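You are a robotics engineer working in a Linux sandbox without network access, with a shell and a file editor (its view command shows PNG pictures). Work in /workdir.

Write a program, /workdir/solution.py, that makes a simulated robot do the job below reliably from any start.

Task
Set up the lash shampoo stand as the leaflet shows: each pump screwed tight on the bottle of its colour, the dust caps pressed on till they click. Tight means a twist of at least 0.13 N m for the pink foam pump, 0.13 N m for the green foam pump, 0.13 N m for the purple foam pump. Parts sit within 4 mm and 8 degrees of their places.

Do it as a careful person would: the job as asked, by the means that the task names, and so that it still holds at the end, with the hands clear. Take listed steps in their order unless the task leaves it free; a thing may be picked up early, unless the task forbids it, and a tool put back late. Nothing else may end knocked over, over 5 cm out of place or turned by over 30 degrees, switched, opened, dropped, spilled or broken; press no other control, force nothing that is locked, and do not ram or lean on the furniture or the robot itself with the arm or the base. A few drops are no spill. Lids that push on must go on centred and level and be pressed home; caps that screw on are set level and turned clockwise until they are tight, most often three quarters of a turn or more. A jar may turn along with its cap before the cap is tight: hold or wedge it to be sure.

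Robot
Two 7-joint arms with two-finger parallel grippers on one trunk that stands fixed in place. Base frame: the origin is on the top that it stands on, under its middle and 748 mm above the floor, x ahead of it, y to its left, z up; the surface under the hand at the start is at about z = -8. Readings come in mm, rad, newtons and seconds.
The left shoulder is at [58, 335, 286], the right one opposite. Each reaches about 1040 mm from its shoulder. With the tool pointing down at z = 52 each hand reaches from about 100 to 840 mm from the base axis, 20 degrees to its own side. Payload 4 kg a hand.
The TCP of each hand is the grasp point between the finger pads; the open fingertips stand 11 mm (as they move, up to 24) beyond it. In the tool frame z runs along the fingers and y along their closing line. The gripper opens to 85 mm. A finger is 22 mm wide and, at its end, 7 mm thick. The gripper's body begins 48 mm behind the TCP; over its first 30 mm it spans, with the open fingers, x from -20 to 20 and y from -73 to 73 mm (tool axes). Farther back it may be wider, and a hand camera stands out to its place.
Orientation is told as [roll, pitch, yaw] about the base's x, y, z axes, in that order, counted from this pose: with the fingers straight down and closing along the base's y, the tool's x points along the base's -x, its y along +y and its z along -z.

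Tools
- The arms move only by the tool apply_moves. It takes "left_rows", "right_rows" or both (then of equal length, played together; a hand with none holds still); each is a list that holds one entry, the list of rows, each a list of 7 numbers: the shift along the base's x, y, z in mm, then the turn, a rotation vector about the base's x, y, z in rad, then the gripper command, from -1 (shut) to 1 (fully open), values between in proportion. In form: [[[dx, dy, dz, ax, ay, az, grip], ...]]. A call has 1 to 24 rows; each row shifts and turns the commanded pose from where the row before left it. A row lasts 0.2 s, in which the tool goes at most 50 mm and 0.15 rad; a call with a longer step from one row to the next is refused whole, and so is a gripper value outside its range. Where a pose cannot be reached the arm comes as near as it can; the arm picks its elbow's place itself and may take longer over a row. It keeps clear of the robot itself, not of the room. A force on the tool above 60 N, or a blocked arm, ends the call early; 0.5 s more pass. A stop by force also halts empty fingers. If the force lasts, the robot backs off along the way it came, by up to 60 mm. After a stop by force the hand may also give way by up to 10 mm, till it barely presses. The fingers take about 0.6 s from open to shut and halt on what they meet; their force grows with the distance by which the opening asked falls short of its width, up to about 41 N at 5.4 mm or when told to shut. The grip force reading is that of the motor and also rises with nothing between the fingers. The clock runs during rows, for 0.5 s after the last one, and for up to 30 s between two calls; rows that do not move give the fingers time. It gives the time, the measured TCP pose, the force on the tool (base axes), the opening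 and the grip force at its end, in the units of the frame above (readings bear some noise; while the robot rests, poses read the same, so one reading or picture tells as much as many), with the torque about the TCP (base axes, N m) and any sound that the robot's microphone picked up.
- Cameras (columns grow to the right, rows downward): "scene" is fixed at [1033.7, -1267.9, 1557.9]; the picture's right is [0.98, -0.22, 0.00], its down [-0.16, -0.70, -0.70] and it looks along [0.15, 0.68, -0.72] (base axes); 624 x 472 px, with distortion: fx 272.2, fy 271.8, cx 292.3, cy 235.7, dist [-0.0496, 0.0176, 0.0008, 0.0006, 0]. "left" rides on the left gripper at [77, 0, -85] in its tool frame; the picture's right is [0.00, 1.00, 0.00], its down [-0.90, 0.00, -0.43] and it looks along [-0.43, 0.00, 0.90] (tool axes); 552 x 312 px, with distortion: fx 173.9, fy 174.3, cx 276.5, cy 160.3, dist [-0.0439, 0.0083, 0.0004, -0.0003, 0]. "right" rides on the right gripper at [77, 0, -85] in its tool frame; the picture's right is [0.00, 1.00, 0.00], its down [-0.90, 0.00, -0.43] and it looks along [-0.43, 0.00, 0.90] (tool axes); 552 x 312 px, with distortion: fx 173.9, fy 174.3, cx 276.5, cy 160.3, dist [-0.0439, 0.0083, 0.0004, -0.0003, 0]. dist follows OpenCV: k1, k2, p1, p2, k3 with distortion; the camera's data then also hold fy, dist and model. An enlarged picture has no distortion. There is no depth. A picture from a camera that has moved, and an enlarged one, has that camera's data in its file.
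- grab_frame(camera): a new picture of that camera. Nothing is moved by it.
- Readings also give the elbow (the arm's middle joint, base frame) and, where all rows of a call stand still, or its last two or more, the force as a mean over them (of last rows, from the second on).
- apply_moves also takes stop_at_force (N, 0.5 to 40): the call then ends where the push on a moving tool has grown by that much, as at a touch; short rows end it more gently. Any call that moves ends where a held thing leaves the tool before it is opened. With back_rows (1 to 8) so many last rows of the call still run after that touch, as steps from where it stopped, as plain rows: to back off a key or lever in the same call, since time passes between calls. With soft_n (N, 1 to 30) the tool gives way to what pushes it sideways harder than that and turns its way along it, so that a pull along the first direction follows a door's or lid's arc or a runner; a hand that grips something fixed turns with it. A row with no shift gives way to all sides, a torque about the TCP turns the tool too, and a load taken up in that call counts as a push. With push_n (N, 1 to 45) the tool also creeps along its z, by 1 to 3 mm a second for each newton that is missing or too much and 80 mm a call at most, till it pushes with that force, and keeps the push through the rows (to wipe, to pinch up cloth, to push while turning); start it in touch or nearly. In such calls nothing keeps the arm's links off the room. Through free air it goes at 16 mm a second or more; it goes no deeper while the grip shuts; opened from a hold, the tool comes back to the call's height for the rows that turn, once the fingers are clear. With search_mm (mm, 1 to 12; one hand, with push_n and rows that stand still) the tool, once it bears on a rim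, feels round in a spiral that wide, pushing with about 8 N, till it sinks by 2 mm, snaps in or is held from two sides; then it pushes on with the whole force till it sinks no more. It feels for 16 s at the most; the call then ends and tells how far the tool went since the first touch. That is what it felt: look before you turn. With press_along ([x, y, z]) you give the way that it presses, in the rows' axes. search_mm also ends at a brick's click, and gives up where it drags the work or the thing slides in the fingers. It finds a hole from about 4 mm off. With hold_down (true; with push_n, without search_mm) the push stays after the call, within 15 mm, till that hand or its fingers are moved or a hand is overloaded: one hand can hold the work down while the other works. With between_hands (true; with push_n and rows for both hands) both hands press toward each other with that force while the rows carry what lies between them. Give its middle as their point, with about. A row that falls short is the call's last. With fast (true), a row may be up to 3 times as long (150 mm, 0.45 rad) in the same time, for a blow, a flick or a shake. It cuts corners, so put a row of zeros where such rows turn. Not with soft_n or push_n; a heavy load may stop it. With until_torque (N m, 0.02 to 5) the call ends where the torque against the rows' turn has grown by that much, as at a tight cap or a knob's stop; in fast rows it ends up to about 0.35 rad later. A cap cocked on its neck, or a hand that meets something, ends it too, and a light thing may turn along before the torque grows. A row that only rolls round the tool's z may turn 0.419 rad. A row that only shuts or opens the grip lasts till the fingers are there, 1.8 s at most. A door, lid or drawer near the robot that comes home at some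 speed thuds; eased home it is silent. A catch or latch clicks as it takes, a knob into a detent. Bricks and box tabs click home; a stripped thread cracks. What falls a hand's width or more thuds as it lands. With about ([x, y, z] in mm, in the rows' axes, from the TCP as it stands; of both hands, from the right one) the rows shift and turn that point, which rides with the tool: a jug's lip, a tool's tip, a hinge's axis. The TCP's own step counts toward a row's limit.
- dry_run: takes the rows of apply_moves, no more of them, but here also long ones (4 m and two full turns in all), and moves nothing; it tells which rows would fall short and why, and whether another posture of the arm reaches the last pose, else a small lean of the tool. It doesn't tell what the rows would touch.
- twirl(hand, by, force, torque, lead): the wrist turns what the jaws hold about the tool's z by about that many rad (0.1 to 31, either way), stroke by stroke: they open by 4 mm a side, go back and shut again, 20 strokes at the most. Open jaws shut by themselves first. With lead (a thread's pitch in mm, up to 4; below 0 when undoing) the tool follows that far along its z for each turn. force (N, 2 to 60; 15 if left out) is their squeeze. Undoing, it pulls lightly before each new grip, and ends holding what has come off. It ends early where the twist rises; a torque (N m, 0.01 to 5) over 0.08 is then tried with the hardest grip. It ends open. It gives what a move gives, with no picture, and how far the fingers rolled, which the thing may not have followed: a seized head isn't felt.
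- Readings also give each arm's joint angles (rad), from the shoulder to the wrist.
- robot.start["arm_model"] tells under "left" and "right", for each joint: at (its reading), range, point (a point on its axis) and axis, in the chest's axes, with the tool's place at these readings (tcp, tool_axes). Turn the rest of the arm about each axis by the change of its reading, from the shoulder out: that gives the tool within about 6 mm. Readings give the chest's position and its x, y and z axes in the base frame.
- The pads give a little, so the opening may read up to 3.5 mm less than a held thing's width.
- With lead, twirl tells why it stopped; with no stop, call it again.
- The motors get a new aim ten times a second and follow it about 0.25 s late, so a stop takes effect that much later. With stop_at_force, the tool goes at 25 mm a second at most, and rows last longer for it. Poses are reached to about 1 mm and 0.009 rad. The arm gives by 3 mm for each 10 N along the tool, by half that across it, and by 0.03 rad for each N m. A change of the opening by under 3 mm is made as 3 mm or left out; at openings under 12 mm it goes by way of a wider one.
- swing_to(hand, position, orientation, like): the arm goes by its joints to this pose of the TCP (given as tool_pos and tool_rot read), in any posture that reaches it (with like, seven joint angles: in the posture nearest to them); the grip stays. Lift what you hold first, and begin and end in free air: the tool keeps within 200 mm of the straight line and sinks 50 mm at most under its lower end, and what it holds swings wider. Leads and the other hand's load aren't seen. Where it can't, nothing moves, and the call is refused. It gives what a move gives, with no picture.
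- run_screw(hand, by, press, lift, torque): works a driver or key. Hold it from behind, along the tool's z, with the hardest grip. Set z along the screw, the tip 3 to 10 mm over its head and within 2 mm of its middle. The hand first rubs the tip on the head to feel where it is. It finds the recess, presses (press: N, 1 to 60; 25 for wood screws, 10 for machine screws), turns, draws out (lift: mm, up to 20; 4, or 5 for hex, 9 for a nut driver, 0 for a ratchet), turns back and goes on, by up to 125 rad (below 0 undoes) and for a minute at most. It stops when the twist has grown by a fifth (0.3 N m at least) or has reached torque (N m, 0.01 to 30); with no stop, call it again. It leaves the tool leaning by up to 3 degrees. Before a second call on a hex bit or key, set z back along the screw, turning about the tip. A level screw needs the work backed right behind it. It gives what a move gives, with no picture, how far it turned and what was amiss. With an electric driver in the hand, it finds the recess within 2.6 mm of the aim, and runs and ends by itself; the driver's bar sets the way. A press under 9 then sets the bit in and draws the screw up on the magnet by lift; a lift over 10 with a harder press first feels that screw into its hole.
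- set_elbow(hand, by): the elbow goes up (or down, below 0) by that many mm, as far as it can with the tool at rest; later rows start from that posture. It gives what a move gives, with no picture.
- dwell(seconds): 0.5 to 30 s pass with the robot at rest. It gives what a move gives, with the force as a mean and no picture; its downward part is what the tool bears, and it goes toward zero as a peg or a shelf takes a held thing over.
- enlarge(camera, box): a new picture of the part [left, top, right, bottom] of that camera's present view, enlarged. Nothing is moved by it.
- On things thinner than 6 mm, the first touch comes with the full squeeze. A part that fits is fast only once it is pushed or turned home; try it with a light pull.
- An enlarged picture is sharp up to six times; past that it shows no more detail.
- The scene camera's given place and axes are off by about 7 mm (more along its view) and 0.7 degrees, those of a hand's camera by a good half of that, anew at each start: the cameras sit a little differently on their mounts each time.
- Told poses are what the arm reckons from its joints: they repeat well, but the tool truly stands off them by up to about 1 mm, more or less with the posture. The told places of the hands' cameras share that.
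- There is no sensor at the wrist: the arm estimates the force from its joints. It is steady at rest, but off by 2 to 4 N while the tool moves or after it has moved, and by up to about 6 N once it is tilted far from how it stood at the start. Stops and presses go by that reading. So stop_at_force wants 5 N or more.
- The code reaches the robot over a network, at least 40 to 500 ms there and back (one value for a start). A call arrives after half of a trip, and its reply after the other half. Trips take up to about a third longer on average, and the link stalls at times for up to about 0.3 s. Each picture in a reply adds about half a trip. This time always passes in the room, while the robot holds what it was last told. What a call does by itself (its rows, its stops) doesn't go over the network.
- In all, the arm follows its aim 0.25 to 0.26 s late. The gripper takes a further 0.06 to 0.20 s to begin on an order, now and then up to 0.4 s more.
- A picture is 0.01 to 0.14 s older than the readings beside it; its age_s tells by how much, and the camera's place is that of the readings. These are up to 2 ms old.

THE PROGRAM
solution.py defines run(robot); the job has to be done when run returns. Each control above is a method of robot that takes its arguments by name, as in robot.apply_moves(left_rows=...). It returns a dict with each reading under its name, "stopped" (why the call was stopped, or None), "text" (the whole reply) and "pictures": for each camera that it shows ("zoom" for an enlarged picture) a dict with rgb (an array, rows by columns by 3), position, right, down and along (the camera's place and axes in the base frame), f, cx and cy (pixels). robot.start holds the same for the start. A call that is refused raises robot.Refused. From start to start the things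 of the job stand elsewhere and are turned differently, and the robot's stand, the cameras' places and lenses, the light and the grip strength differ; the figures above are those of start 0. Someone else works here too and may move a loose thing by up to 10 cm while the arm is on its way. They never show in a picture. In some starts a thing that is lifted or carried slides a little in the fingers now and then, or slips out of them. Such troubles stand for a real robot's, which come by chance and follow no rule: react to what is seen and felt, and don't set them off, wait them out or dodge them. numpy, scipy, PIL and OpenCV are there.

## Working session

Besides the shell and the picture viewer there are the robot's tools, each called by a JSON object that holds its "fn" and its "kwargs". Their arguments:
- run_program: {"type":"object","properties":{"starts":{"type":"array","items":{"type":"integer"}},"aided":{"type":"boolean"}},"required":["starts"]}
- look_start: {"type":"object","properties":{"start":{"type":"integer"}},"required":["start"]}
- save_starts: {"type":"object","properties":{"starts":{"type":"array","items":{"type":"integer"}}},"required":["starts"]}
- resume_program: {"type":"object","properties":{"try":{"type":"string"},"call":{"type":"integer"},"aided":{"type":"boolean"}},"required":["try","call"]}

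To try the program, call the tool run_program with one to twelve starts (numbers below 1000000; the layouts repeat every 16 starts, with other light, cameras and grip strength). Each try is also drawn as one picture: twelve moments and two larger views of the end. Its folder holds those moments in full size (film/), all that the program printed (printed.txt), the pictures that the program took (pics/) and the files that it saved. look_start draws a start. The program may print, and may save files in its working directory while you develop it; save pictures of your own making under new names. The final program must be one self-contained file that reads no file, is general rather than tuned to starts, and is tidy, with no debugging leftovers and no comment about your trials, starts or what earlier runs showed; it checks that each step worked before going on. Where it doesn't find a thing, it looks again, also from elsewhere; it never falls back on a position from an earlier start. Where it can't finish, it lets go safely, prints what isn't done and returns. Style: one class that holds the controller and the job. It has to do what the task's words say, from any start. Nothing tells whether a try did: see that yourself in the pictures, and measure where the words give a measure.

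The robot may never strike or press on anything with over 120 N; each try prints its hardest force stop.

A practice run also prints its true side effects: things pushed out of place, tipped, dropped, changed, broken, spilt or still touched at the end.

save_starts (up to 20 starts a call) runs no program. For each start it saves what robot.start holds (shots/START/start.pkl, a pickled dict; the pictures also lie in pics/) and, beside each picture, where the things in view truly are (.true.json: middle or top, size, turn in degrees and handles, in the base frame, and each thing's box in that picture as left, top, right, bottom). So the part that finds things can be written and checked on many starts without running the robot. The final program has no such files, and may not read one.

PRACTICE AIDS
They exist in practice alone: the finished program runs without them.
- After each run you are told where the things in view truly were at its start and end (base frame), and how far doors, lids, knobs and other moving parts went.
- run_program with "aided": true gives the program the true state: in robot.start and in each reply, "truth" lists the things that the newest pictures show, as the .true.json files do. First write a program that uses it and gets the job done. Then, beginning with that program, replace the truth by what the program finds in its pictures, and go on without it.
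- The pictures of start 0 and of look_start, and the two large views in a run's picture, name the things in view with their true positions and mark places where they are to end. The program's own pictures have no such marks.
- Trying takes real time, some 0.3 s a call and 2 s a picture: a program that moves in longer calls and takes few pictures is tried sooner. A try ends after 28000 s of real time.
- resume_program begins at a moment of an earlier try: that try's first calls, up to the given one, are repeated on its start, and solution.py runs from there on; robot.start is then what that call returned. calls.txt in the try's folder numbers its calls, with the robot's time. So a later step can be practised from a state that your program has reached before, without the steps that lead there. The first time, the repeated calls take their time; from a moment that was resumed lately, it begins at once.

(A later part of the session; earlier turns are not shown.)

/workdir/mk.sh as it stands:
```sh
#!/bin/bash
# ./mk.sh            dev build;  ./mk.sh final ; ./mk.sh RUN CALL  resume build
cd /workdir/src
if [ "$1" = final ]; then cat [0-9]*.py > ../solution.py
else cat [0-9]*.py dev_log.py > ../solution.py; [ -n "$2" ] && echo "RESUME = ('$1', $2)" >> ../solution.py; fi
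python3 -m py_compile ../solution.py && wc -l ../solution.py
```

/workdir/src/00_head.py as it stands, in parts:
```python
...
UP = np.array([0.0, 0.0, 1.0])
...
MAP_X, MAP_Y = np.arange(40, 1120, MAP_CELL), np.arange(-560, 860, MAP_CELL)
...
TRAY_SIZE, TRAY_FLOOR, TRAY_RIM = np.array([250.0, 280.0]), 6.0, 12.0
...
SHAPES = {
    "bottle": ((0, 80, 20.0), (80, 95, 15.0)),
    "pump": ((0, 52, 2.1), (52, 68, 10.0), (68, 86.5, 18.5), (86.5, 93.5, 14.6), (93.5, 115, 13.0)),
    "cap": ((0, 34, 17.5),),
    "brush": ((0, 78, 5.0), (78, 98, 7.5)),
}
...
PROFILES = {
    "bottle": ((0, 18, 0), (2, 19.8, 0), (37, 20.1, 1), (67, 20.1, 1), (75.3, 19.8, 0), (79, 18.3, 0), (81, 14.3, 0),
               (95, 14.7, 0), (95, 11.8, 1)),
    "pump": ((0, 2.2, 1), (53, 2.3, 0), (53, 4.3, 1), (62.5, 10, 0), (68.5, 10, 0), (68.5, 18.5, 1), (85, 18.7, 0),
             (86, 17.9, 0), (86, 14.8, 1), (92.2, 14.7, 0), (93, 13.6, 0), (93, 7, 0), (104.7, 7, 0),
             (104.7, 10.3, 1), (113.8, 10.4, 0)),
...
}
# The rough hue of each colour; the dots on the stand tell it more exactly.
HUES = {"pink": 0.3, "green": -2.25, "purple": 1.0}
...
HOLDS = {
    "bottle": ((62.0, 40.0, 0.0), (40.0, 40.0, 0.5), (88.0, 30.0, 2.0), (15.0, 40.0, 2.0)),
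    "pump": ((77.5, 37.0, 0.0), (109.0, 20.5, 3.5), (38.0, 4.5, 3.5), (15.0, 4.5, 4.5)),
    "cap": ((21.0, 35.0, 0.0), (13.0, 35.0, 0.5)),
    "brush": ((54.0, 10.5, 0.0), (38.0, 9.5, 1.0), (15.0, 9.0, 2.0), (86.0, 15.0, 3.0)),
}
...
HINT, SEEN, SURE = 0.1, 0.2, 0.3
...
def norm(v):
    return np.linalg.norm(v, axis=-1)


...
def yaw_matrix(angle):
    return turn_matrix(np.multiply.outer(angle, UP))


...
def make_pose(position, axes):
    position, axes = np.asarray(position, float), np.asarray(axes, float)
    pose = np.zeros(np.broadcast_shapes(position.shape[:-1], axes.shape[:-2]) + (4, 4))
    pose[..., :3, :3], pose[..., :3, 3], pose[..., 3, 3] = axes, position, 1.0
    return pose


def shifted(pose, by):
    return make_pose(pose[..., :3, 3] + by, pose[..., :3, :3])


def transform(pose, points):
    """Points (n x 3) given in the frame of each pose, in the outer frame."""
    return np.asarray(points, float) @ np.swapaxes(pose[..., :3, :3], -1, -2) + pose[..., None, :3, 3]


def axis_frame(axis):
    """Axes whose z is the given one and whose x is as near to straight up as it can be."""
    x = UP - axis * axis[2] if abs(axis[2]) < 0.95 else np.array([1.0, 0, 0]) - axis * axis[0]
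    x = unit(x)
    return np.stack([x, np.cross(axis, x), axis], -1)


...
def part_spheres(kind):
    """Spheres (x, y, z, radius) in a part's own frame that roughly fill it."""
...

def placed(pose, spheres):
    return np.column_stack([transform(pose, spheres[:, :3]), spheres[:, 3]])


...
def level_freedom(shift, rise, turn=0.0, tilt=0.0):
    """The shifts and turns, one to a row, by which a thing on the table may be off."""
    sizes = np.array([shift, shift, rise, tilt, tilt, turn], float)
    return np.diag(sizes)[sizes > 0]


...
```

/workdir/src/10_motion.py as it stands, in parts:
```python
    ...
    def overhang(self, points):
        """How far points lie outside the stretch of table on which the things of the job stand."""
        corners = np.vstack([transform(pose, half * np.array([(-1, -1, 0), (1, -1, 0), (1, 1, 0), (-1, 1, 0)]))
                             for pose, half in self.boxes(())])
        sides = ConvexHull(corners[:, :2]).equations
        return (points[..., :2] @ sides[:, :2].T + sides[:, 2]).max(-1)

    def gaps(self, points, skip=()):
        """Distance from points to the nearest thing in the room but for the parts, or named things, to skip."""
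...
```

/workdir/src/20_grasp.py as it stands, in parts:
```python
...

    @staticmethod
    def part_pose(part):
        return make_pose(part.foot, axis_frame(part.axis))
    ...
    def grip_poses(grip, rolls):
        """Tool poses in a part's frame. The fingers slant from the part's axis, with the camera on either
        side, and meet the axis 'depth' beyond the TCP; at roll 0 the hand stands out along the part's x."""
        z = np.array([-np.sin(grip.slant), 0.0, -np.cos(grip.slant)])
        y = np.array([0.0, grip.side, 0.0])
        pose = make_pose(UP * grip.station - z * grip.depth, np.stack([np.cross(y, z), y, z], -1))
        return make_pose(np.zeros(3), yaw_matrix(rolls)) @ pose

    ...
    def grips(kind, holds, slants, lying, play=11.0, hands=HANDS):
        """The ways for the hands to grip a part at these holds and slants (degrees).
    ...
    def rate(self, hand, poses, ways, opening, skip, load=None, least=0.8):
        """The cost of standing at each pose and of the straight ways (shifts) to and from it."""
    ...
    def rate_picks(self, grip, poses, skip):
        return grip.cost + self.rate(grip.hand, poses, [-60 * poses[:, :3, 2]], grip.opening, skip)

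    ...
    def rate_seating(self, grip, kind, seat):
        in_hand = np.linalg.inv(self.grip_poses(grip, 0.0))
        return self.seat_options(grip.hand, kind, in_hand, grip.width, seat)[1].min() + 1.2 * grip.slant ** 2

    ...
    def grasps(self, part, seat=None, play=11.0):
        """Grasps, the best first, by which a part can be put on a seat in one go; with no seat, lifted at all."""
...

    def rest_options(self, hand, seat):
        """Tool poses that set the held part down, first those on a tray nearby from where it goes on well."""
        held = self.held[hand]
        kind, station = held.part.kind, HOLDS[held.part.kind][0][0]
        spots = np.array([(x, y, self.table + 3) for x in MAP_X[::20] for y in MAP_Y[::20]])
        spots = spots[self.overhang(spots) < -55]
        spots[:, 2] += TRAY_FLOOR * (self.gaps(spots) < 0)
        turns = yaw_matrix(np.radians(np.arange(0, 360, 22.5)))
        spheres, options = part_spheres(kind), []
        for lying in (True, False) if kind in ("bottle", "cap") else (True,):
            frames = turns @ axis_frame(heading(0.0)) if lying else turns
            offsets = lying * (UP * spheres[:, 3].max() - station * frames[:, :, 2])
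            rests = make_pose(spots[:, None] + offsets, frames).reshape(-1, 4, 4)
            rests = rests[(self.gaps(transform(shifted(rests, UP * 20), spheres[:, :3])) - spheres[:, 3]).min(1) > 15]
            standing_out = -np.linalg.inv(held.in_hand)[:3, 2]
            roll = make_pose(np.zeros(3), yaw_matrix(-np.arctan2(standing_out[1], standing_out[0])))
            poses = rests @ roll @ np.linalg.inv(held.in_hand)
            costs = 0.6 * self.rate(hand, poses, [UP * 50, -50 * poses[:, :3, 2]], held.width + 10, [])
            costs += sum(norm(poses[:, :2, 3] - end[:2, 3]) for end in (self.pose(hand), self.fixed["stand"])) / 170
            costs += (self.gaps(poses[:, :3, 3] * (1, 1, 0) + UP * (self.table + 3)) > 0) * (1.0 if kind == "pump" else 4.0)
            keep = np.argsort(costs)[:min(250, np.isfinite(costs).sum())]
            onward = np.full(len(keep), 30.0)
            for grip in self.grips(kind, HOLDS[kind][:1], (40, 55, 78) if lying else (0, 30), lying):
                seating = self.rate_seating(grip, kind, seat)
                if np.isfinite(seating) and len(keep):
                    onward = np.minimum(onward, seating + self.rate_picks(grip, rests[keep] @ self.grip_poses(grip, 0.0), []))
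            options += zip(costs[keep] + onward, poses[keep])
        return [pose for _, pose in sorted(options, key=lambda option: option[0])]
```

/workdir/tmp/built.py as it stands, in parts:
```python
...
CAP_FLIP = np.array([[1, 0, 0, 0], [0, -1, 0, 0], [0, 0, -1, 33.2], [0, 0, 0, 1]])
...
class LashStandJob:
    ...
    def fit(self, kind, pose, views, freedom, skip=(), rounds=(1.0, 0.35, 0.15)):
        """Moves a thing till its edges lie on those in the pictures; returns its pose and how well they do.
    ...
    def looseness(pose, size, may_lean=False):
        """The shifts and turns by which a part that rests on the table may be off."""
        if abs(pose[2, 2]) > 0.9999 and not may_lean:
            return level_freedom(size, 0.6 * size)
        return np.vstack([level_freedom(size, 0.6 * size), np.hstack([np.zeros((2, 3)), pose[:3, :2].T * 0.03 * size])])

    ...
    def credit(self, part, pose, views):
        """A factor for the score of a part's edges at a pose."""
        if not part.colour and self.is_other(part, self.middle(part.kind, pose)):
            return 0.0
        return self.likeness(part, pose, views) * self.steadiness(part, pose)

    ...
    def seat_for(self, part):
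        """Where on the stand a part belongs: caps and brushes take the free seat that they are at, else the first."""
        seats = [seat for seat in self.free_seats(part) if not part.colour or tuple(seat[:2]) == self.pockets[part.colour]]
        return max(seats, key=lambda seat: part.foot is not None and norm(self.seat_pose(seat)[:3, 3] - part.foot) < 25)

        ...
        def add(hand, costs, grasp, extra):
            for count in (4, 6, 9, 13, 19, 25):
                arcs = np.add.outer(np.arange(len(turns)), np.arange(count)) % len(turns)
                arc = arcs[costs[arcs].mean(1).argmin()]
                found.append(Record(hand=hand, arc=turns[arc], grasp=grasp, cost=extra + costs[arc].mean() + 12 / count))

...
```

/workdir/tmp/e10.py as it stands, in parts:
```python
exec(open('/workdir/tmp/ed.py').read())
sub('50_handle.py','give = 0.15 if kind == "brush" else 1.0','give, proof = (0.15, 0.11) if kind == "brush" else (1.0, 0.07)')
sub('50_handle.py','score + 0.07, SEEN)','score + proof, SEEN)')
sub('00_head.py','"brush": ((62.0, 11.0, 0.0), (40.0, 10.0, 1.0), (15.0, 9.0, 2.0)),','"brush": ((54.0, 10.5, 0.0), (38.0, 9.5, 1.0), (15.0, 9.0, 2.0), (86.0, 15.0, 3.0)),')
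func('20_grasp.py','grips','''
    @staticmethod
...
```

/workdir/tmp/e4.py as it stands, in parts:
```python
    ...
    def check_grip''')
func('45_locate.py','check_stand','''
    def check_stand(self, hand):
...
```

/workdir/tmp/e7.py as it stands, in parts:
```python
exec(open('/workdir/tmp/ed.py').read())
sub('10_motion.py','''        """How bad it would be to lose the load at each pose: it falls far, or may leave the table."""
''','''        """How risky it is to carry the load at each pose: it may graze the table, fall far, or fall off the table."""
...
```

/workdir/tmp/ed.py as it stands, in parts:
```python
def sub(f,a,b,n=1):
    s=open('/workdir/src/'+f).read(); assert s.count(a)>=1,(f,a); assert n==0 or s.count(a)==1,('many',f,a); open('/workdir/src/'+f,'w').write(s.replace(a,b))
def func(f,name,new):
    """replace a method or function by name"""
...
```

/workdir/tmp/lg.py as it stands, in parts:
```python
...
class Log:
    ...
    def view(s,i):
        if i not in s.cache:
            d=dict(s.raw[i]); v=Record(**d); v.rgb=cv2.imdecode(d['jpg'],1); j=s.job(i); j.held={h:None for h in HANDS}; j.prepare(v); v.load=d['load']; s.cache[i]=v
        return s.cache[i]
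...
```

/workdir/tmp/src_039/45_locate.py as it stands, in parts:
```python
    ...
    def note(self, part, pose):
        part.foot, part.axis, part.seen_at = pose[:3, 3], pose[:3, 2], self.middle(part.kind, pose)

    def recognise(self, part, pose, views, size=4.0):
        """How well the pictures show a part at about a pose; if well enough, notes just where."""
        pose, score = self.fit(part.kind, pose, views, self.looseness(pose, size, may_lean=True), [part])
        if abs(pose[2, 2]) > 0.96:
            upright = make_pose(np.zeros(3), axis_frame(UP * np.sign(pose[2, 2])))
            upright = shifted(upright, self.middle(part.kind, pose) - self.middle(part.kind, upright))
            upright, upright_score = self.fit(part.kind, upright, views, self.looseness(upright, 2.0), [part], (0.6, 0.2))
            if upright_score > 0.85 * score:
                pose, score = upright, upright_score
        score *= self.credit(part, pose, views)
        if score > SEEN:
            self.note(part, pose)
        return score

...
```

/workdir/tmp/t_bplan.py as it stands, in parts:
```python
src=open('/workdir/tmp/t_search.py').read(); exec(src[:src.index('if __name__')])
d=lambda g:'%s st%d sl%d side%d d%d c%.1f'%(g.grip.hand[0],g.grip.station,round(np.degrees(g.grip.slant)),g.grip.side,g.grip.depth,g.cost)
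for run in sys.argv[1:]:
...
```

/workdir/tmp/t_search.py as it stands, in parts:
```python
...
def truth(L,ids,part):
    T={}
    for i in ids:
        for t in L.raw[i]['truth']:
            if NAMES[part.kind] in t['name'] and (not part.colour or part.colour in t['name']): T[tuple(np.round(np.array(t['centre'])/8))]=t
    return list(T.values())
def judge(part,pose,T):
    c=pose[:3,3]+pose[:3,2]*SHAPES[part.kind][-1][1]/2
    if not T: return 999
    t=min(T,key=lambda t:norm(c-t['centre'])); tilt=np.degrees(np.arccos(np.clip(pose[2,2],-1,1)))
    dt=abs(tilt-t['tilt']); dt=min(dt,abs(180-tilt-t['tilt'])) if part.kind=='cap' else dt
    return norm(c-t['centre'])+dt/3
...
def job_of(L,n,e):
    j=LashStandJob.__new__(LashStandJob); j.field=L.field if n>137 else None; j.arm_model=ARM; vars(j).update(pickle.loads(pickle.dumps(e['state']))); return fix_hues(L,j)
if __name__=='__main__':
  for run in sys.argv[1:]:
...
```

```bash
cd /workdir; cat > tmp/e11.py <<'EOF'
exec(open('/workdir/tmp/ed.py').read())
sub('00_head.py','''# The rough hue of each colour''','''# How each kind may be set down: the axis's upward part, and the reluctance to do so.
SET_DOWNS = {
    "bottle": ((1.0, 0), (0.0, 0), (0.3, 6), (-0.3, 6), (-1.0, 6)),
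    "pump": ((0.0, 0), (-0.3, 1), (0.3, 3), (0.6, 9), (-0.6, 9)),
    "cap": ((1.0, 0), (0.0, 0), (-1.0, 0), (0.3, 4), (-0.3, 4)),
    "brush": ((0.0, 0), (0.3, 1), (-0.3, 1), (0.6, 4), (-0.6, 4)),
}
# The rough hue of each colour''')
sub('00_head.py','''def placed(pose, spheres):''','''def resting(kind, floor, yaw, rise):
    """Poses of a part that touches a floor, with its middle over a point of it and its axis heading and rising so."""
    stations, radii, _ = np.transpose(PROFILES[kind])
    axes = yaw_matrix(yaw) @ axis_frame(np.array([np.sqrt(1 - rise ** 2), 0, rise]))
    height = (radii * np.sqrt(1 - rise ** 2) - stations * rise).max()
    return make_pose(floor + UP * height - 0.6 * SHAPES[kind][-1][1] * axes[..., 2] * (1, 1, 0), axes)


def placed(pose, spheres):''')
sub('10_motion.py','''    @staticmethod
    def cover(arm''','''    def floor_under(self, points):
        """The points of the table, or of a tray on it, under these ones."""
        points = points * (1, 1, 0) + UP * self.table
        return points + np.multiply.outer(self.gaps(points + 3 * UP, self.parts) < 0, TRAY_FLOOR * UP)

    @staticmethod
    def cover(arm''')
func('20_grasp.py','rest_options','''
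    def rest_options(self, hand, seat):
        """Tool poses that set the held part down, first those on a tray nearby from where it goes on well."""
        held = self.held[hand]
        kind, spheres, options = held.part.kind, part_spheres(held.part.kind), []
        spots = self.floor_under(np.array([(x, y, 0) for x in MAP_X[::20] for y in MAP_Y[::20]]))
        spots, yaws = spots[self.overhang(spots) < -55], np.radians(np.arange(0, 360, 22.5))
        spots, yaws = np.repeat(spots, len(yaws), 0), np.tile(yaws, len(spots))
        remoteness = sum(norm(spots[:, :2] - end[:2, 3]) for end in (self.pose(hand), self.fixed["stand"])) / 170
        remoteness += (spots[:, 2] < self.table + 1) * (4.0 if kind in ("bottle", "cap") else 1.0)
        from_part = np.linalg.inv(held.in_hand)
        from_above = make_pose(np.zeros(3), yaw_matrix(-np.arctan2(-from_part[1, 2], -from_part[0, 2]))) @ from_part
        for rise, reluctance in SET_DOWNS[kind]:
            rests, lying = resting(kind, spots, yaws, rise), abs(rise) < 1
            free = (self.gaps(transform(shifted(rests, UP * 24), spheres[:, :3])) - spheres[:, 3]).min(1) > 15
            poses, costs = rests @ from_above, np.where(free, reluctance + remoteness, np.inf)
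            costs[free] += 0.6 * self.rate(hand, poses[free], [UP * 50, -50 * poses[free, :3, 2]], held.width + 10, [])
            keep = np.argsort(costs)[:min(250, np.isfinite(costs).sum())]
            left_so, onward = resting(kind, spots[keep], yaws[keep], np.trunc(rise)), np.full(len(keep), 30.0)
            for grip in self.grips(kind, HOLDS[kind][:1], (40, 55, 78) if lying else (0, 30), lying):
                if len(keep) and np.isfinite(seating := self.rate_seating(grip, kind, seat)):
                    onward = np.minimum(onward, seating + self.rate_picks(grip, left_so @ self.grip_poses(grip, 0.0), []))
            options += zip(costs[keep] + onward, poses[keep])
        return [pose for _, pose in sorted(options, key=lambda option: option[0])]
''')
func('45_locate.py','recognise','''
    def simple_rest(self, kind, pose):
        """The upright or flat pose that a part seems to be in, and by what that may be off; None if it leans."""
        middle, axis, flat = self.middle(kind, pose), pose[:3, 2], 0.04 * (kind == "brush")
        rise = np.sign(axis[2]) if abs(axis[2]) > 0.96 else flat
        rest = resting(kind, self.floor_under(middle), np.arctan2(axis[1], axis[0]), rise)
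        above, spheres = middle - self.middle(kind, rest), placed(rest, part_spheres(kind))
        if rise != flat:
            return shifted(rest, above), level_freedom(2.0, 1.2)
        if abs(axis[2] - flat) < 0.15 and abs(above[2]) < 8 and (self.gaps(spheres[:, :3], self.parts) - spheres[:, 3]).min() > -2.5:
            return rest, level_freedom(2.0, 0.2, 0.03)
        return None

    def recognise(self, part, pose, views, size=4.0):
        """How well the pictures show a part at about a pose; if well enough, notes just where."""
        pose, score = self.fit(part.kind, pose, views, self.looseness(pose, size, may_lean=True), [part])
        if simple := self.simple_rest(part.kind, pose):
            rest, rest_score = self.fit(part.kind, simple[0], views, simple[1], [part], (0.8, 0.2))
            if rest_score > 0.85 * score:
                pose, score = rest, rest_score
        score *= self.credit(part, pose, views)
        if score > SEEN:
            self.note(part, pose)
        return score
''')
EOF
python3 tmp/e11.py
cat > tmp/t_rec2.py <<'EOF'
src=open('/workdir/tmp/t_search.py').read(); exec(src[:src.index('if __name__')])
A={}
for run in sys.argv[1:]:
    L=Log(run)
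    for tag,n,e in L.ev:
        if tag!='recognise': continue
        j=job_of(L,n,e); part=j.parts[e['part']]
        if abs(e['pose'][2,2])>0.5: continue
        views=[L.view(i) for i in e['views']]; R=[]; f=j.fit; j.fit=lambda *a,**k: R.append(f(*a,**k)) or R[-1]
        s=j.recognise(part,e['pose'],views,e['size']); T=truth(L,e['views'],part); J=[judge(part,p,T) for p,_ in R]
        if min(J)<12 and s>0.15: A.setdefault(part.kind,[]).append(f'{J[0]:.1f}'+(f'>{J[1]:.1f}({R[1][1]/R[0][1]:.2f})' if len(R)>1 else f'[{R[0][0][2,2]:.2f}]'))
        if len(L.cache)>40: L.cache={}
for k in A: print(k,len(A[k]),' '.join(A[k][:45]))
EOF
python3 tmp/t_rec2.py 035_start81 035_start92 035_start94 035_start80 035_start82 037_start101 037_start109
```

```text
pump 57 0.7[-0.28] 1.7>1.5(1.00) 1.2>0.7(0.96) 0.8>0.7(1.01) 1.0>0.5(0.93) 0.7[-0.28] 0.9[-0.29] 1.1>1.0(1.01) 1.3>1.1(0.96) 1.2>0.5(0.95) 1.4>0.8(0.91) 1.7>0.7(0.76) 0.9>0.8(1.01) 1.2>1.0(0.95) 0.7>0.5(0.97) 1.6[-0.00] 1.0[-0.29] 1.3>1.2(1.00) 1.3>1.3(1.00) 0.7[-0.28] 0.4>0.8(0.97) 1.3>1.2(0.97) 1.4>1.4(1.00) 1.6>1.6(0.99) 1.4>1.3(0.99) 0.7>0.7(0.98) 0.6>0.3(0.97) 1.4>0.9(0.93) 0.8>0.8(0.99) 1.3>1.4(0.95) 3.7[-0.01] 1.6[0.01] 5.6>0.8(2.15) 0.8>0.8(1.01) 1.2>0.9(0.96) 1.3>1.0(0.97) 1.1>0.5(0.99) 0.1>0.1(1.01) 0.8>0.5(0.99) 0.6>0.5(1.03) 0.8[-0.29] 0.9>0.6(0.97) 0.9>0.8(0.99) 0.7>0.5(0.97) 0.6>0.6(1.00)
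brush 13 4.2>3.5(0.89) 0.6>0.6(0.97) 0.6>0.7(0.99) 7.6>0.7(1.46) 3.2>4.0(0.93) 4.7>3.1(0.78) 6.5>3.0(0.90) 6.4>2.4(0.94) 4.5[-0.05] 3.4[-0.08] 2.5>2.4(0.98) 3.1>0.7(1.26) 0.4>0.4(1.01)
cap 5 1.2>1.2(0.99) 1.2>0.8(0.89) 1.6>1.2(0.96) 2.0>1.3(0.86) 1.3[-0.14]
bottle 7 0.8[0.01] 1.7[0.09] 1.2[0.10] 1.7[0.10] 0.8[0.10] 2.2[0.10] 1.8[0.10]
```

```bash
cd /workdir; cat > tmp/t_rest.py <<'EOF'
src=open('/workdir/tmp/t_search.py').read(); exec(src[:src.index('if __name__')])
d=lambda g:'%s st%d sl%d side%d d%d c%.1f'%(g.grip.hand[0],g.grip.station,round(np.degrees(g.grip.slant)),g.grip.side,g.grip.depth,g.cost)
for run in sys.argv[1:]:
    L=Log(run); done=set()
    for tag,n,e in L.ev:
        if tag!='hold': continue
        for flip in (0,1):
            j=job_of(L,n,e); hand=e['hand']; h=j.held[hand]; p=h.part
            if flip and p.kind!='cap': continue
            if flip: h.in_hand=h.in_hand@CAP_FLIP
            key=p.kind,round(np.degrees(np.arccos(-h.in_hand[2,2]))/20)
            if key in done: continue
            done.add(key); seat=j.seat_for(p); t=time.time(); R=j.rest_options(hand,seat); s=f'{run[4:]} {n} {p.kind} slant {np.degrees(np.arccos(-h.in_hand[2,2])):.0f} {time.time()-t:.1f}s {len(R)}'
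            if R:
                rest=R[0]@h.in_hand; j.held[hand]=None; a=rest[:3,2]; j.note(p,resting(p.kind,j.floor_under(j.middle(p.kind,rest)),np.arctan2(a[1],a[0]),np.trunc(a[2]*1.001)))
                G=j.grasps(p,seat); s+=f' rise {a[2]:.1f} then '+(d(G[0]) if G else 'any '+str([d(g) for g in j.grasps(p)[:1]]))
            print(s,flush=True)
EOF
python3 tmp/t_rest.py 037_start102 037_start110
```

```text
start102 155 bottle slant 0 1.6s 275 rise 1.0 then r st62 sl0 side1 d6 c0.8
start102 288 pump slant 78 6.5s 951 rise 0.0 then r st77 sl45 side1 d16 c5.2
start102 606 pump slant 90 4.6s 1033 rise -0.0 then l st77 sl45 side1 d16 c5.0
start102 634 pump slant 35 2.3s 351 rise 0.0 then l st77 sl25 side-1 d16 c4.6
start102 784 cap slant 0 1.1s 250 rise 1.0 then l st21 sl0 side1 d10 c2.6
start102 784 cap slant 180 0.6s 250 rise -1.0 then any ['l st13 sl145 side-1 d10 c3.5']
start102 819 cap slant 12 1.1s 250 rise 1.0 then l st21 sl0 side1 d10 c2.6
start102 819 cap slant 168 0.7s 250 rise -1.0 then any ['l st13 sl145 side1 d10 c3.5']
start102 909 brush slant 12 3.0s 225 rise 0.3 then l st54 sl55 side-1 d25 c7.7
start110 160 bottle slant 0 1.2s 250 rise 1.0 then l st62 sl0 side1 d6 c0.8
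start110 284 pump slant 25 3.9s 342 rise 0.3 then l st77 sl45 side-1 d16 c5.0
start110 445 pump slant 45 5.2s 613 rise 0.0 then l st77 sl45 side-1 d16 c5.0
start110 576 pump slant 138 3.5s 609 rise 0.0 then l st77 sl78 side1 d16 c6.5
start110 606 pump slant 78 6.0s 1004 rise 0.0 then l st77 sl45 side-1 d16 c5.0
start110 755 cap slant 12 1.1s 250 rise 1.0 then l st21 sl0 side1 d10 c2.6
start110 755 cap slant 168 0.7s 250 rise -1.0 then any ['l st13 sl145 side1 d10 c3.5']
start110 792 cap slant 0 1.2s 250 rise 1.0 then l st21 sl0 side1 d10 c2.7
start110 792 cap slant 180 0.8s 250 rise -1.0 then any ['r st13 sl145 side-1 d10 c3.5']
start110 879 brush slant 12 1.9s 150 rise 0.6 then l st54 sl55 side-1 d25 c7.7
```

```bash
cd /workdir; ./mk.sh; echo "DROPS = 0.1" >> solution.py
```

```text
2121 ../solution.py
```

{"fn": "run_program", "kwargs": {"starts": [113,114,115,116,117,118], "aided": true}}

```text
start 113: the program ran to its end; ended at 2913 s after 1949 calls; force stops 0; side effects: foamer pump green on the floor; picture: runs/040_start113/film.png
truly, at the start (base frame, mm): foamer stand middle [489.0, -35.0, 11.0], turned 59.0 degrees; pink foamer bottle middle [155.0, -199.0, 48.0], turned 99.0 degrees; green foamer bottle middle [265.0, -316.0, 48.0], turned 75.0 degrees; purple foamer bottle middle [377.0, -270.0, 48.0], turned 168.0 degrees; pink foam pump middle [762.0, 311.0, 13.0], turned 121.0 degrees; clear dust cap middle [674.0, 139.0, 18.0], turned -29.0 degrees; green foam pump middle [668.0, 236.0, 19.0], turned 135.0 degrees; clear dust cap middle [720.0, 98.0, 18.0], turned 145.0 degrees; purple foam pump middle [602.0, 109.0, 19.0], turned -56.0 degrees; clear dust cap middle [816.0, 165.0, 18.0], turned -150.0 degrees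; pump tray middle [695.0, 199.0, 36.0], turned 43.0 degrees; bottle tray middle [291.0, -206.0, 10.0], turned 41.0 degrees; lash shampoo stand leaflet middle [233.0, 162.0, 128.0], turned 41.0 degrees
truly, at the end (base frame, mm): foamer stand middle [491.0, -35.0, 11.0], turned 59.0 degrees; pink foamer bottle middle [442.0, -90.0, 52.0], turned 104.0 degrees; green foamer bottle middle [471.0, -45.0, 56.0], turned 95.0 degrees; purple foamer bottle middle [516.0, 30.0, 50.0], turned -158.0 degrees; cleansing brush middle [221.0, -186.0, 50.0], turned 41.0 degrees; pink foam pump middle [440.0, -93.0, 74.0], turned 66.0 degrees; clear dust cap middle [674.0, 139.0, 18.0], turned -29.0 degrees; green foam pump middle [664.0, -572.0, -727.0], turned 146.0 degrees; clear dust cap middle [722.0, 98.0, 18.0], turned 145.0 degrees; purple foam pump middle [516.0, 30.0, 72.0], turned -23.0 degrees; clear dust cap middle [816.0, 165.0, 18.0], turned -150.0 degrees; pink staff t-shirt middle [403.0, 641.0, 44.0], its own corners (two of the hem, then the upper outer ends) [[474.0, 578.0, 3.0], [382.0, 636.0, 1.0], [552.0, 672.0, 12.0], [408.0, 550.0, 1.0]], the middle of its top edge [351.0, 743.0, 5.0], 12% lying open; linen tub middle [414.0, 662.0, 37.0], turned 43.0 degrees
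truly, parts that move: blonde brow powder case lid turns from 0 (shut) to 105 (open) degrees: -0 at the start, -0 to -0 on the way, -0 at the end; rose blush compact lid turns from 0 (shut) to 105 (open) degrees: -0 at the start, -0 to -0 on the way, -0 at the end; nude eye palette lid turns from 0 (shut) to 105 (open) degrees: 105 at the start, 105 to 105 on the way, 105 at the end
Not done: green pump, brush, brush, cap, cap, cap. setbacks 12 MB 465

start 114: the program ran to its end; ended at 1978 s after 1243 calls; force stops 0; side effects: none; picture: runs/040_start114/film.png
truly, at the start (base frame, mm): foamer stand middle [495.0, -71.0, 10.0], turned -39.0 degrees; pink foamer bottle middle [345.0, -245.0, 47.0], turned -162.0 degrees; green foamer bottle middle [206.0, -334.0, 47.0], turned 145.0 degrees; purple foamer bottle middle [428.0, -294.0, 47.0], turned 52.0 degrees; cleansing brush middle [226.0, -291.0, 49.0], turned 45.0 degrees; cleansing brush middle [283.0, -234.0, 49.0], turned 45.0 degrees; pink foam pump middle [737.0, 426.0, 19.0], turned 29.0 degrees; clear dust cap middle [702.0, -31.0, 17.0], turned -81.0 degrees; green foam pump middle [605.0, 181.0, 18.0], turned -30.0 degrees; purple foam pump middle [619.0, 32.0, 18.0], turned 38.0 degrees; clear dust cap middle [833.0, 55.0, 17.0], turned 142.0 degrees; lash shampoo stand leaflet middle [298.0, 104.0, 126.0], turned 45.0 degrees; pump tray middle [712.0, 92.0, 35.0], turned 45.0 degrees; pink staff t-shirt middle [422.0, 557.0, 42.0], its own corners (two of the hem, then the upper outer ends) [[492.0, 495.0, 2.0], [401.0, 552.0, 0.0], [571.0, 588.0, 10.0], [426.0, 466.0, 0.0]], the middle of its top edge [369.0, 659.0, 3.0], 12% lying open; bottle tray middle [297.0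, -305.0, 9.0], turned 45.0 degrees; linen tub middle [433.0, 579.0, 36.0], turned 43.0 degrees
truly, at the end (base frame, mm): foamer stand middle [495.0, -72.0, 10.0], turned -39.0 degrees; pink foamer bottle middle [451.0, -21.0, 49.0], turned -178.0 degrees; green foamer bottle middle [503.0, -63.0, 49.0], turned 169.0 degrees; purple foamer bottle middle [556.0, -106.0, 49.0], turned 38.0 degrees; cleansing brush middle [504.0, -116.0, 51.0], turned -130.0 degrees; cleansing brush middle [451.0, -73.0, 51.0], turned -150.0 degrees; pink foam pump middle [451.0, -21.0, 71.0], turned 141.0 degrees; clear dust cap middle [451.0, -21.0, 117.0], turned -120.0 degrees; green foam pump middle [503.0, -63.0, 71.0], turned -134.0 degrees; clear dust cap middle [503.0, -63.0, 117.0], turned 20.0 degrees; purple foam pump middle [556.0, -106.0, 71.0], turned -156.0 degrees; clear dust cap middle [556.0, -106.0, 117.0], turned 119.0 degrees; pink staff t-shirt middle [422.0, 557.0, 42.0], its own corners (two of the hem, then the upper outer ends) [[492.0, 495.0, 2.0], [401.0, 552.0, 0.0], [571.0, 588.0, 10.0], [426.0, 466.0, 0.0]], the middle of its top edge [369.0, 659.0, 3.0], 12% lying open; linen tub middle [433.0, 579.0, 36.0], turned 43.0 degrees; bottle tray middle [297.0, -305.0, 9.0], turned 45.0 degrees
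truly, parts that move: blonde brow powder case lid turns from 0 (shut) to 105 (open) degrees: -0 at the start, -0 to -0 on the way, -0 at the end; rose blush compact lid turns from 0 (shut) to 105 (open) degrees: 17.2 at the start, 17.2 to 17.2 on the way, 17.2 at the end; nude eye palette lid turns from 0 (shut) to 105 (open) degrees: 99.3 at the start, 99.3 to 99.3 on the way, 99.3 at the end
The stand is set up. setbacks 8 MB 523

start 115: the program ran to its end; ended at 2221 s after 1256 calls; force stops 0; side effects: none; picture: runs/040_start115/film.png
truly, at the start (base frame, mm): foamer stand middle [446.0, 0.0, 7.0], turned -107.0 degrees; pink foamer bottle middle [197.0, -209.0, 45.0], turned 83.0 degrees; green foamer bottle middle [367.0, -289.0, 45.0], turned 144.0 degrees; purple foamer bottle middle [330.0, -402.0, 45.0], turned -145.0 degrees; cleansing brush middle [236.0, -250.0, 46.0], turned 45.0 degrees; cleansing brush middle [292.0, -193.0, 46.0], turned 45.0 degrees; pink foam pump middle [736.0, 315.0, 10.0], turned 79.0 degrees; green foam pump middle [642.0, 166.0, 16.0], turned -111.0 degrees; clear dust cap middle [743.0, 162.0, 14.0], turned -13.0 degrees; purple foam pump middle [510.0, 211.0, 16.0], turned 7.0 degrees; clear dust cap middle [756.0, 220.0, 14.0], turned 52.0 degrees; lash shampoo stand leaflet middle [281.0, 132.0, 124.0], turned 52.0 degrees; pump tray middle [664.0, 200.0, 32.0], turned 52.0 degrees; bottle tray middle [306.0, -264.0, 6.0], turned 45.0 degrees; pink staff t-shirt middle [337.0, 592.0, 40.0], its own corners (two of the hem, then the upper outer ends) [[415.0, 539.0, 0.0], [316.0, 584.0, -2.0], [480.0, 641.0, 8.0], [353.0, 502.0, -3.0]], the middle of its top edge [271.0, 687.0,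 1.0], 12% lying open
truly, at the end (base frame, mm): foamer stand middle [446.0, 2.0, 7.0], turned -107.0 degrees; pink foamer bottle middle [478.0, 63.0, 47.0], turned 126.0 degrees; green foamer bottle middle [458.0, -3.0, 47.0], turned -177.0 degrees; purple foamer bottle middle [438.0, -67.0, 47.0], turned -67.0 degrees; cleansing brush middle [410.0, -23.0, 48.0], turned -179.0 degrees; cleansing brush middle [429.0, 42.0, 48.0], turned 90.0 degrees; pink foam pump middle [478.0, 63.0, 69.0], turned 11.0 degrees; clear dust cap middle [478.0, 63.0, 114.0], turned -80.0 degrees; green foam pump middle [458.0, -3.0, 69.0], turned 9.0 degrees; clear dust cap middle [438.0, -67.0, 114.0], turned -58.0 degrees; purple foam pump middle [438.0, -67.0, 69.0], turned -150.0 degrees; clear dust cap middle [458.0, -3.0, 114.0], turned -18.0 degrees; pink staff t-shirt middle [337.0, 592.0, 40.0], its own corners (two of the hem, then the upper outer ends) [[415.0, 539.0, 0.0], [316.0, 584.0, -2.0], [480.0, 641.0, 8.0], [353.0, 502.0, -3.0]], the middle of its top edge [271.0, 687.0, 1.0], 12% lying open; linen tub middle [344.0, 615.0, 34.0], turned 51.0 degrees; bottle tray middle [306.0, -264.0, 6.0], turned 45.0 degrees
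truly, parts that move: blonde brow powder case lid turns from 0 (shut) to 105 (open) degrees: -0 at the start, -0 to -0 on the way, -0 at the end; rose blush compact lid turns from 0 (shut) to 105 (open) degrees: -0 at the start, -0 to -0 on the way, -0 at the end; nude eye palette lid turns from 0 (shut) to 105 (open) degrees: 100.9 at the start, 100.9 to 100.9 on the way, 100.9 at the end
The stand is set up. setbacks 4 MB 504

start 116: the program ran to its end; ended at 2743 s after 1799 calls; force stops 0; side effects: none; picture: runs/040_start116/film.png
truly, at the start (base frame, mm): foamer stand middle [514.0, 90.0, 14.0], turned -112.0 degrees; pink foamer bottle middle [531.0, -129.0, 51.0], turned 40.0 degrees; green foamer bottle middle [473.0, -237.0, 51.0], turned 85.0 degrees; purple foamer bottle middle [530.0, -298.0, 51.0], turned -151.0 degrees; cleansing brush middle [433.0, -226.0, 53.0], turned 82.0 degrees; cleansing brush middle [445.0, -147.0, 53.0], turned 82.0 degrees; pink foam pump middle [537.0, 360.0, 22.0], turned 30.0 degrees; clear dust cap middle [649.0, 330.0, 21.0], turned 59.0 degrees; green foam pump middle [557.0, 437.0, 22.0], turned 52.0 degrees; clear dust cap middle [661.0, 403.0, 21.0], turned -93.0 degrees; purple foam pump middle [445.0, 322.0, 31.0], turned 82.0 degrees; clear dust cap middle [664.0, 475.0, 21.0], turned -88.0 degrees; lash shampoo stand leaflet middle [252.0, 198.0, 130.0], turned 84.0 degrees; pump tray middle [557.0, 420.0, 39.0], turned 84.0 degrees; bottle tray middle [499.0, -195.0, 13.0], turned 82.0 degrees
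truly, at the end (base frame, mm): foamer stand middle [514.0, 90.0, 14.0], turned -112.0 degrees; pink foamer bottle middle [552.0, 148.0, 53.0], turned 12.0 degrees; green foamer bottle middle [526.0, 84.0, 53.0], turned 142.0 degrees; purple foamer bottle middle [500.0, 21.0, 53.0], turned -149.0 degrees; cleansing brush middle [502.0, 132.0, 55.0], turned -147.0 degrees; cleansing brush middle [480.0, -70.0, 13.0], turned -158.0 degrees; pink foam pump middle [552.0, 148.0, 75.0], turned -155.0 degrees; clear dust cap middle [526.0, 84.0, 121.0], turned 10.0 degrees; green foam pump middle [526.0, 84.0, 75.0], turned 33.0 degrees; clear dust cap middle [500.0, 21.0, 121.0], turned -167.0 degrees; purple foam pump middle [500.0, 21.0, 75.0], turned 20.0 degrees; clear dust cap middle [552.0, 148.0, 121.0], turned -127.0 degrees; pink staff t-shirt middle [47.0, 564.0, 46.0], its own corners (two of the hem, then the upper outer ends) [[141.0, 563.0, 6.0], [35.0, 546.0, 4.0], [140.0, 684.0, 14.0], [110.0, 498.0, 4.0]], the middle of its top edge [-60.0, 607.0, 7.0], 12% lying open; pump tray middle [557.0, 421.0, 39.0], turned 84.0 degrees; blonde brow powder case lid middle [412.0, 872.0, 130.0], turned to -0.0 degrees (shut 0.0, open 105.0); blonde brow powder case middle [411.0, 872.0, 123.0], turned 84.0 degrees
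truly, parts that move: blonde brow powder case lid turns from 0 (shut) to 105 (open) degrees: -0 at the start, -0 to -0 on the way, -0 at the end; rose blush compact lid turns from 0 (shut) to 105 (open) degrees: -0 at the start, -0 to -0 on the way, -0 at the end; nude eye palette lid turns from 0 (shut) to 105 (open) degrees: 95.3 at the start, 95.3 to 95.3 on the way, 95.3 at the end
Not done: brush. setbacks 11 MB 450

start 117: the program ran to its end; ended at 3360 s after 1823 calls; force stops 0; side effects: none; picture: runs/040_start117/film.png
truly, at the start (base frame, mm): foamer stand middle [592.0, 127.0, 14.0], turned -92.0 degrees; pink foamer bottle middle [561.0, -91.0, 51.0], turned 90.0 degrees; green foamer bottle middle [638.0, -258.0, 51.0], turned -104.0 degrees; purple foamer bottle middle [553.0, -270.0, 51.0], turned -80.0 degrees; cleansing brush middle [489.0, -204.0, 53.0], turned 83.0 degrees; cleansing brush middle [499.0, -124.0, 53.0], turned 83.0 degrees; pink foam pump middle [601.0, 374.0, 22.0], turned 85.0 degrees; clear dust cap middle [652.0, 335.0, 21.0], turned 75.0 degrees; green foam pump middle [621.0, 444.0, 22.0], turned 135.0 degrees; clear dust cap middle [707.0, 344.0, 21.0], turned -110.0 degrees; purple foam pump middle [487.0, 473.0, 22.0], turned 18.0 degrees; clear dust cap middle [742.0, 457.0, 21.0], turned 113.0 degrees; pump tray middle [612.0, 420.0, 39.0], turned 75.0 degrees; lash shampoo stand leaflet middle [289.0, 92.0, 131.0], turned 88.0 degrees; bottle tray middle [553.0, -171.0, 13.0], turned 83.0 degrees; rose blush compact lid middle [592.0, 842.0, 133.0], turned to -0.0 degrees (shut 0.0, open 105.0)
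truly, at the end (base frame, mm): foamer stand middle [601.0, 103.0, 14.0], turned -93.0 degrees; pink foamer bottle middle [616.0, 171.0, 53.0], turned 132.0 degrees; green foamer bottle middle [613.0, 102.0, 53.0], turned -141.0 degrees; purple foamer bottle middle [440.0, -93.0, 24.0], turned -6.0 degrees; cleansing brush middle [489.0, -204.0, 53.0], turned 83.0 degrees; cleansing brush middle [499.0, -124.0, 53.0], turned 83.0 degrees; pink foam pump middle [616.0, 171.0, 75.0], turned -109.0 degrees; clear dust cap middle [697.0, 263.0, 21.0], turned 76.0 degrees; green foam pump middle [613.0, 102.0, 75.0], turned -180.0 degrees; clear dust cap middle [716.0, 318.0, 21.0], turned -91.0 degrees; purple foam pump middle [524.0, 242.0, 30.0], turned -51.0 degrees; clear dust cap middle [697.0, 436.0, 21.0], turned 139.0 degrees; pink staff t-shirt middle [88.0, 550.0, 47.0], its own corners (two of the hem, then the upper outer ends) [[182.0, 548.0, 6.0], [76.0, 532.0, 4.0], [181.0, 670.0, 15.0], [151.0, 483.0, 4.0]], the middle of its top edge [-19.0, 593.0, 8.0], 12% lying open; linen tub middle [82.0, 573.0, 40.0], turned 84.0 degrees; blonde brow powder case lid middle [454.0, 857.0, 130.0], turned to -0.0 degrees (shut 0.0, open 105.0)
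truly, parts that move: rose blush compact lid turns from 0 (shut) to 105 (open) degrees: -0 at the start, -0 to -0 on the way, -0 at the end; blonde brow powder case lid turns from 0 (shut) to 105 (open) degrees: -0 at the start, -0 to -0 on the way, -0 at the end; nude eye palette lid turns from 0 (shut) to 105 (open) degrees: 99.1 at the start, 99.1 to 99.1 on the way, 99.1 at the end
Not done: purple pump, brush, brush, cap, cap, cap. setbacks 14 MB 563

start 118: the program ran to its end; ended at 3877 s after 2132 calls; force stops 0; side effects: none; picture: runs/040_start118/film.png
truly, at the start (base frame, mm): foamer stand middle [440.0, -3.0, 7.0], turned -43.0 degrees; pink foamer bottle middle [306.0, -283.0, 45.0], turned 37.0 degrees; green foamer bottle middle [424.0, -213.0, 45.0], turned 131.0 degrees; purple foamer bottle middle [175.0, -166.0, 45.0], turned -45.0 degrees; cleansing brush middle [239.0, -153.0, 46.0], turned 41.0 degrees; cleansing brush middle [299.0, -100.0, 46.0], turned 41.0 degrees; pink foam pump middle [444.0, 92.0, 10.0], turned 21.0 degrees; clear dust cap middle [668.0, 92.0, 14.0], turned 42.0 degrees; green foam pump middle [526.0, 208.0, 21.0], turned -114.0 degrees; clear dust cap middle [722.0, 167.0, 14.0], turned 8.0 degrees; purple foam pump middle [742.0, -7.0, 10.0], turned -21.0 degrees; clear dust cap middle [793.0, 141.0, 14.0], turned -92.0 degrees; lash shampoo stand leaflet middle [292.0, 183.0, 124.0], turned 42.0 degrees; bottle tray middle [309.0, -172.0, 6.0], turned 41.0 degrees; pump tray middle [681.0, 185.0, 32.0], turned 42.0 degrees
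truly, at the end (base frame, mm): foamer stand middle [420.0, -33.0, 7.0], turned -21.0 degrees; pink foamer bottle middle [300.0, -111.0, 17.0], turned 27.0 degrees; green foamer bottle middle [424.0, -20.0, 47.0], turned 115.0 degrees; purple foamer bottle middle [488.0, -46.0, 47.0], turned 71.0 degrees; cleansing brush middle [225.0, -191.0, 46.0], turned 47.0 degrees; cleansing brush middle [280.0, -132.0, 46.0], turned 46.0 degrees; pink foam pump middle [310.0, -130.0, 17.0], turned 27.0 degrees; clear dust cap middle [424.0, -108.0, 9.0], turned 135.0 degrees; green foam pump middle [424.0, -20.0, 69.0], turned 73.0 degrees; clear dust cap middle [400.0, -162.0, 14.0], turned 78.0 degrees; purple foam pump middle [488.0, -46.0, 69.0], turned 130.0 degrees; clear dust cap middle [357.0, -128.0, 14.0], turned -136.0 degrees; pink staff t-shirt middle [378.0, 621.0, 40.0], its own corners (two of the hem, then the upper outer ends) [[449.0, 558.0, 0.0], [357.0, 615.0, -2.0], [527.0, 652.0, 8.0], [383.0, 529.0, -3.0]], the middle of its top edge [325.0, 723.0, 1.0], 12% lying open; linen tub middle [389.0, 642.0, 34.0], turned 44.0 degrees; lash shampoo stand leaflet middle [286.0, 186.0, 124.0], turned 42.0 degrees
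truly, parts that move: blonde brow powder case lid turns from 0 (shut) to 105 (open) degrees: -0 at the start, -0 to -0 on the way, -0 at the end; rose blush compact lid turns from 0 (shut) to 105 (open) degrees: -0 at the start, -0 to -0 on the way, -0 at the end; nude eye palette lid turns from 0 (shut) to 105 (open) degrees: 101.2 at the start, 101.2 to 101.2 on the way, 101.2 at the end
Not done: brush, brush, cap, cap, cap. setbacks 21 MB 508
```

```bash
cd /workdir; for r in 113 117; do echo "--- $r"; grep -E "Setback|FORCED|==|left the tool" runs/040_start$r/log.txt | sed -E 's/^\[([0-9]+) [0-9]+s cpu[0-9]+\]/\1/' | cut -c1-130; done
```

```text
--- 113
0 == get_bearings
136 == install purple bottle
159  FORCED DROP purple bottle [465.3 -80.7 135.4] [-0. -0.  1.]
Setback: the purple bottle slipped out of the fingers.
162 == install purple bottle
210 == install green bottle
254 == install pink bottle
304 == install pink pump
326  FORCED DROP pink pump [786.9 253.   66.1] [ 1.  -0.  -0.1]
Setback: the pink pump slipped out of the fingers.
329 == install pink pump
Setback: the pink pump is no longer where it was.
348 == install pink pump
539 == install green pump
614  FORCED DROP green pump [532.7  -6.8 150.1] [-0.5 -0.2  0.9]
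Setback: the green pump slipped out of the fingers.
617 == install green pump
Setback: the green pump is nowhere to be seen.
785 == install green pump
Setback: found no way to grip the green pump.
1117 == install purple pump
1307 == install green pump
Setback: found no way to grip the green pump.
1446 == install green pump
Setback: found no way to grip the green pump.
1451 == install green pump
Setback: found no way to grip the green pump.
1456 == install green pump
Setback: the green pump is nowhere to be seen.
1636 == install green pump
Setback: the green pump is nowhere to be seen.
1815 == install green pump
Setback: found no way to grip the green pump.
1945 == clear_hand left
1949 == clear_hand right
--- 117
0 == get_bearings
134 == install pink bottle
151  FORCED DROP pink bottle [563.7 -82.2 106.2] [ 0. -0.  1.]
Setback: the pink bottle slipped out of the fingers.
154 == install pink bottle
202 == install purple bottle
238 == install green bottle
257  FORCED DROP green bottle [580.2 -74.9 115. ] [0.1 0.  1. ]
Setback: the green bottle slipped out of the fingers.
260 == install green bottle
346 == install pink pump
Setback: the pink pump is no longer where it was.
358 == install pink pump
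385  FORCED DROP pink pump [600.9 332.5  86.5] [ 0.7  0.6 -0.4]
Setback: the pink pump slipped out of the fingers.
388 == install pink pump
626 == install green pump
674  FORCED DROP green pump [647.3 377.2 143.8] [-0.  -0.8  0.6]
Setback: the green pump slipped out of the fingers.
677 == install green pump
923 == install purple pump
Setback: the purple pump is no longer where it was.
956 == install purple pump
981  FORCED DROP purple pump [535.4 247.8  74.7] [ 0.9  0.4 -0.3]
Setback: the purple pump slipped out of the fingers.
984 == install purple pump
Setback: the purple pump is no longer where it was.
1019 == install purple pump
Setback: the fingers met something on their way to the purple pump.
1205 == install purple pump
Setback: the purple pump is nowhere to be seen.
1379 == install purple pump
Setback: the purple pump or the stand has shifted.
1442 == install purple pump
Setback: the purple pump met nothing where its seat should be.
1451 == install purple pump
Setback: the purple pump is nowhere to be seen.
1660 == install purple pump
Setback: the purple pump is nowhere to be seen.
1821 == clear_hand left
1823 == clear_hand right
```

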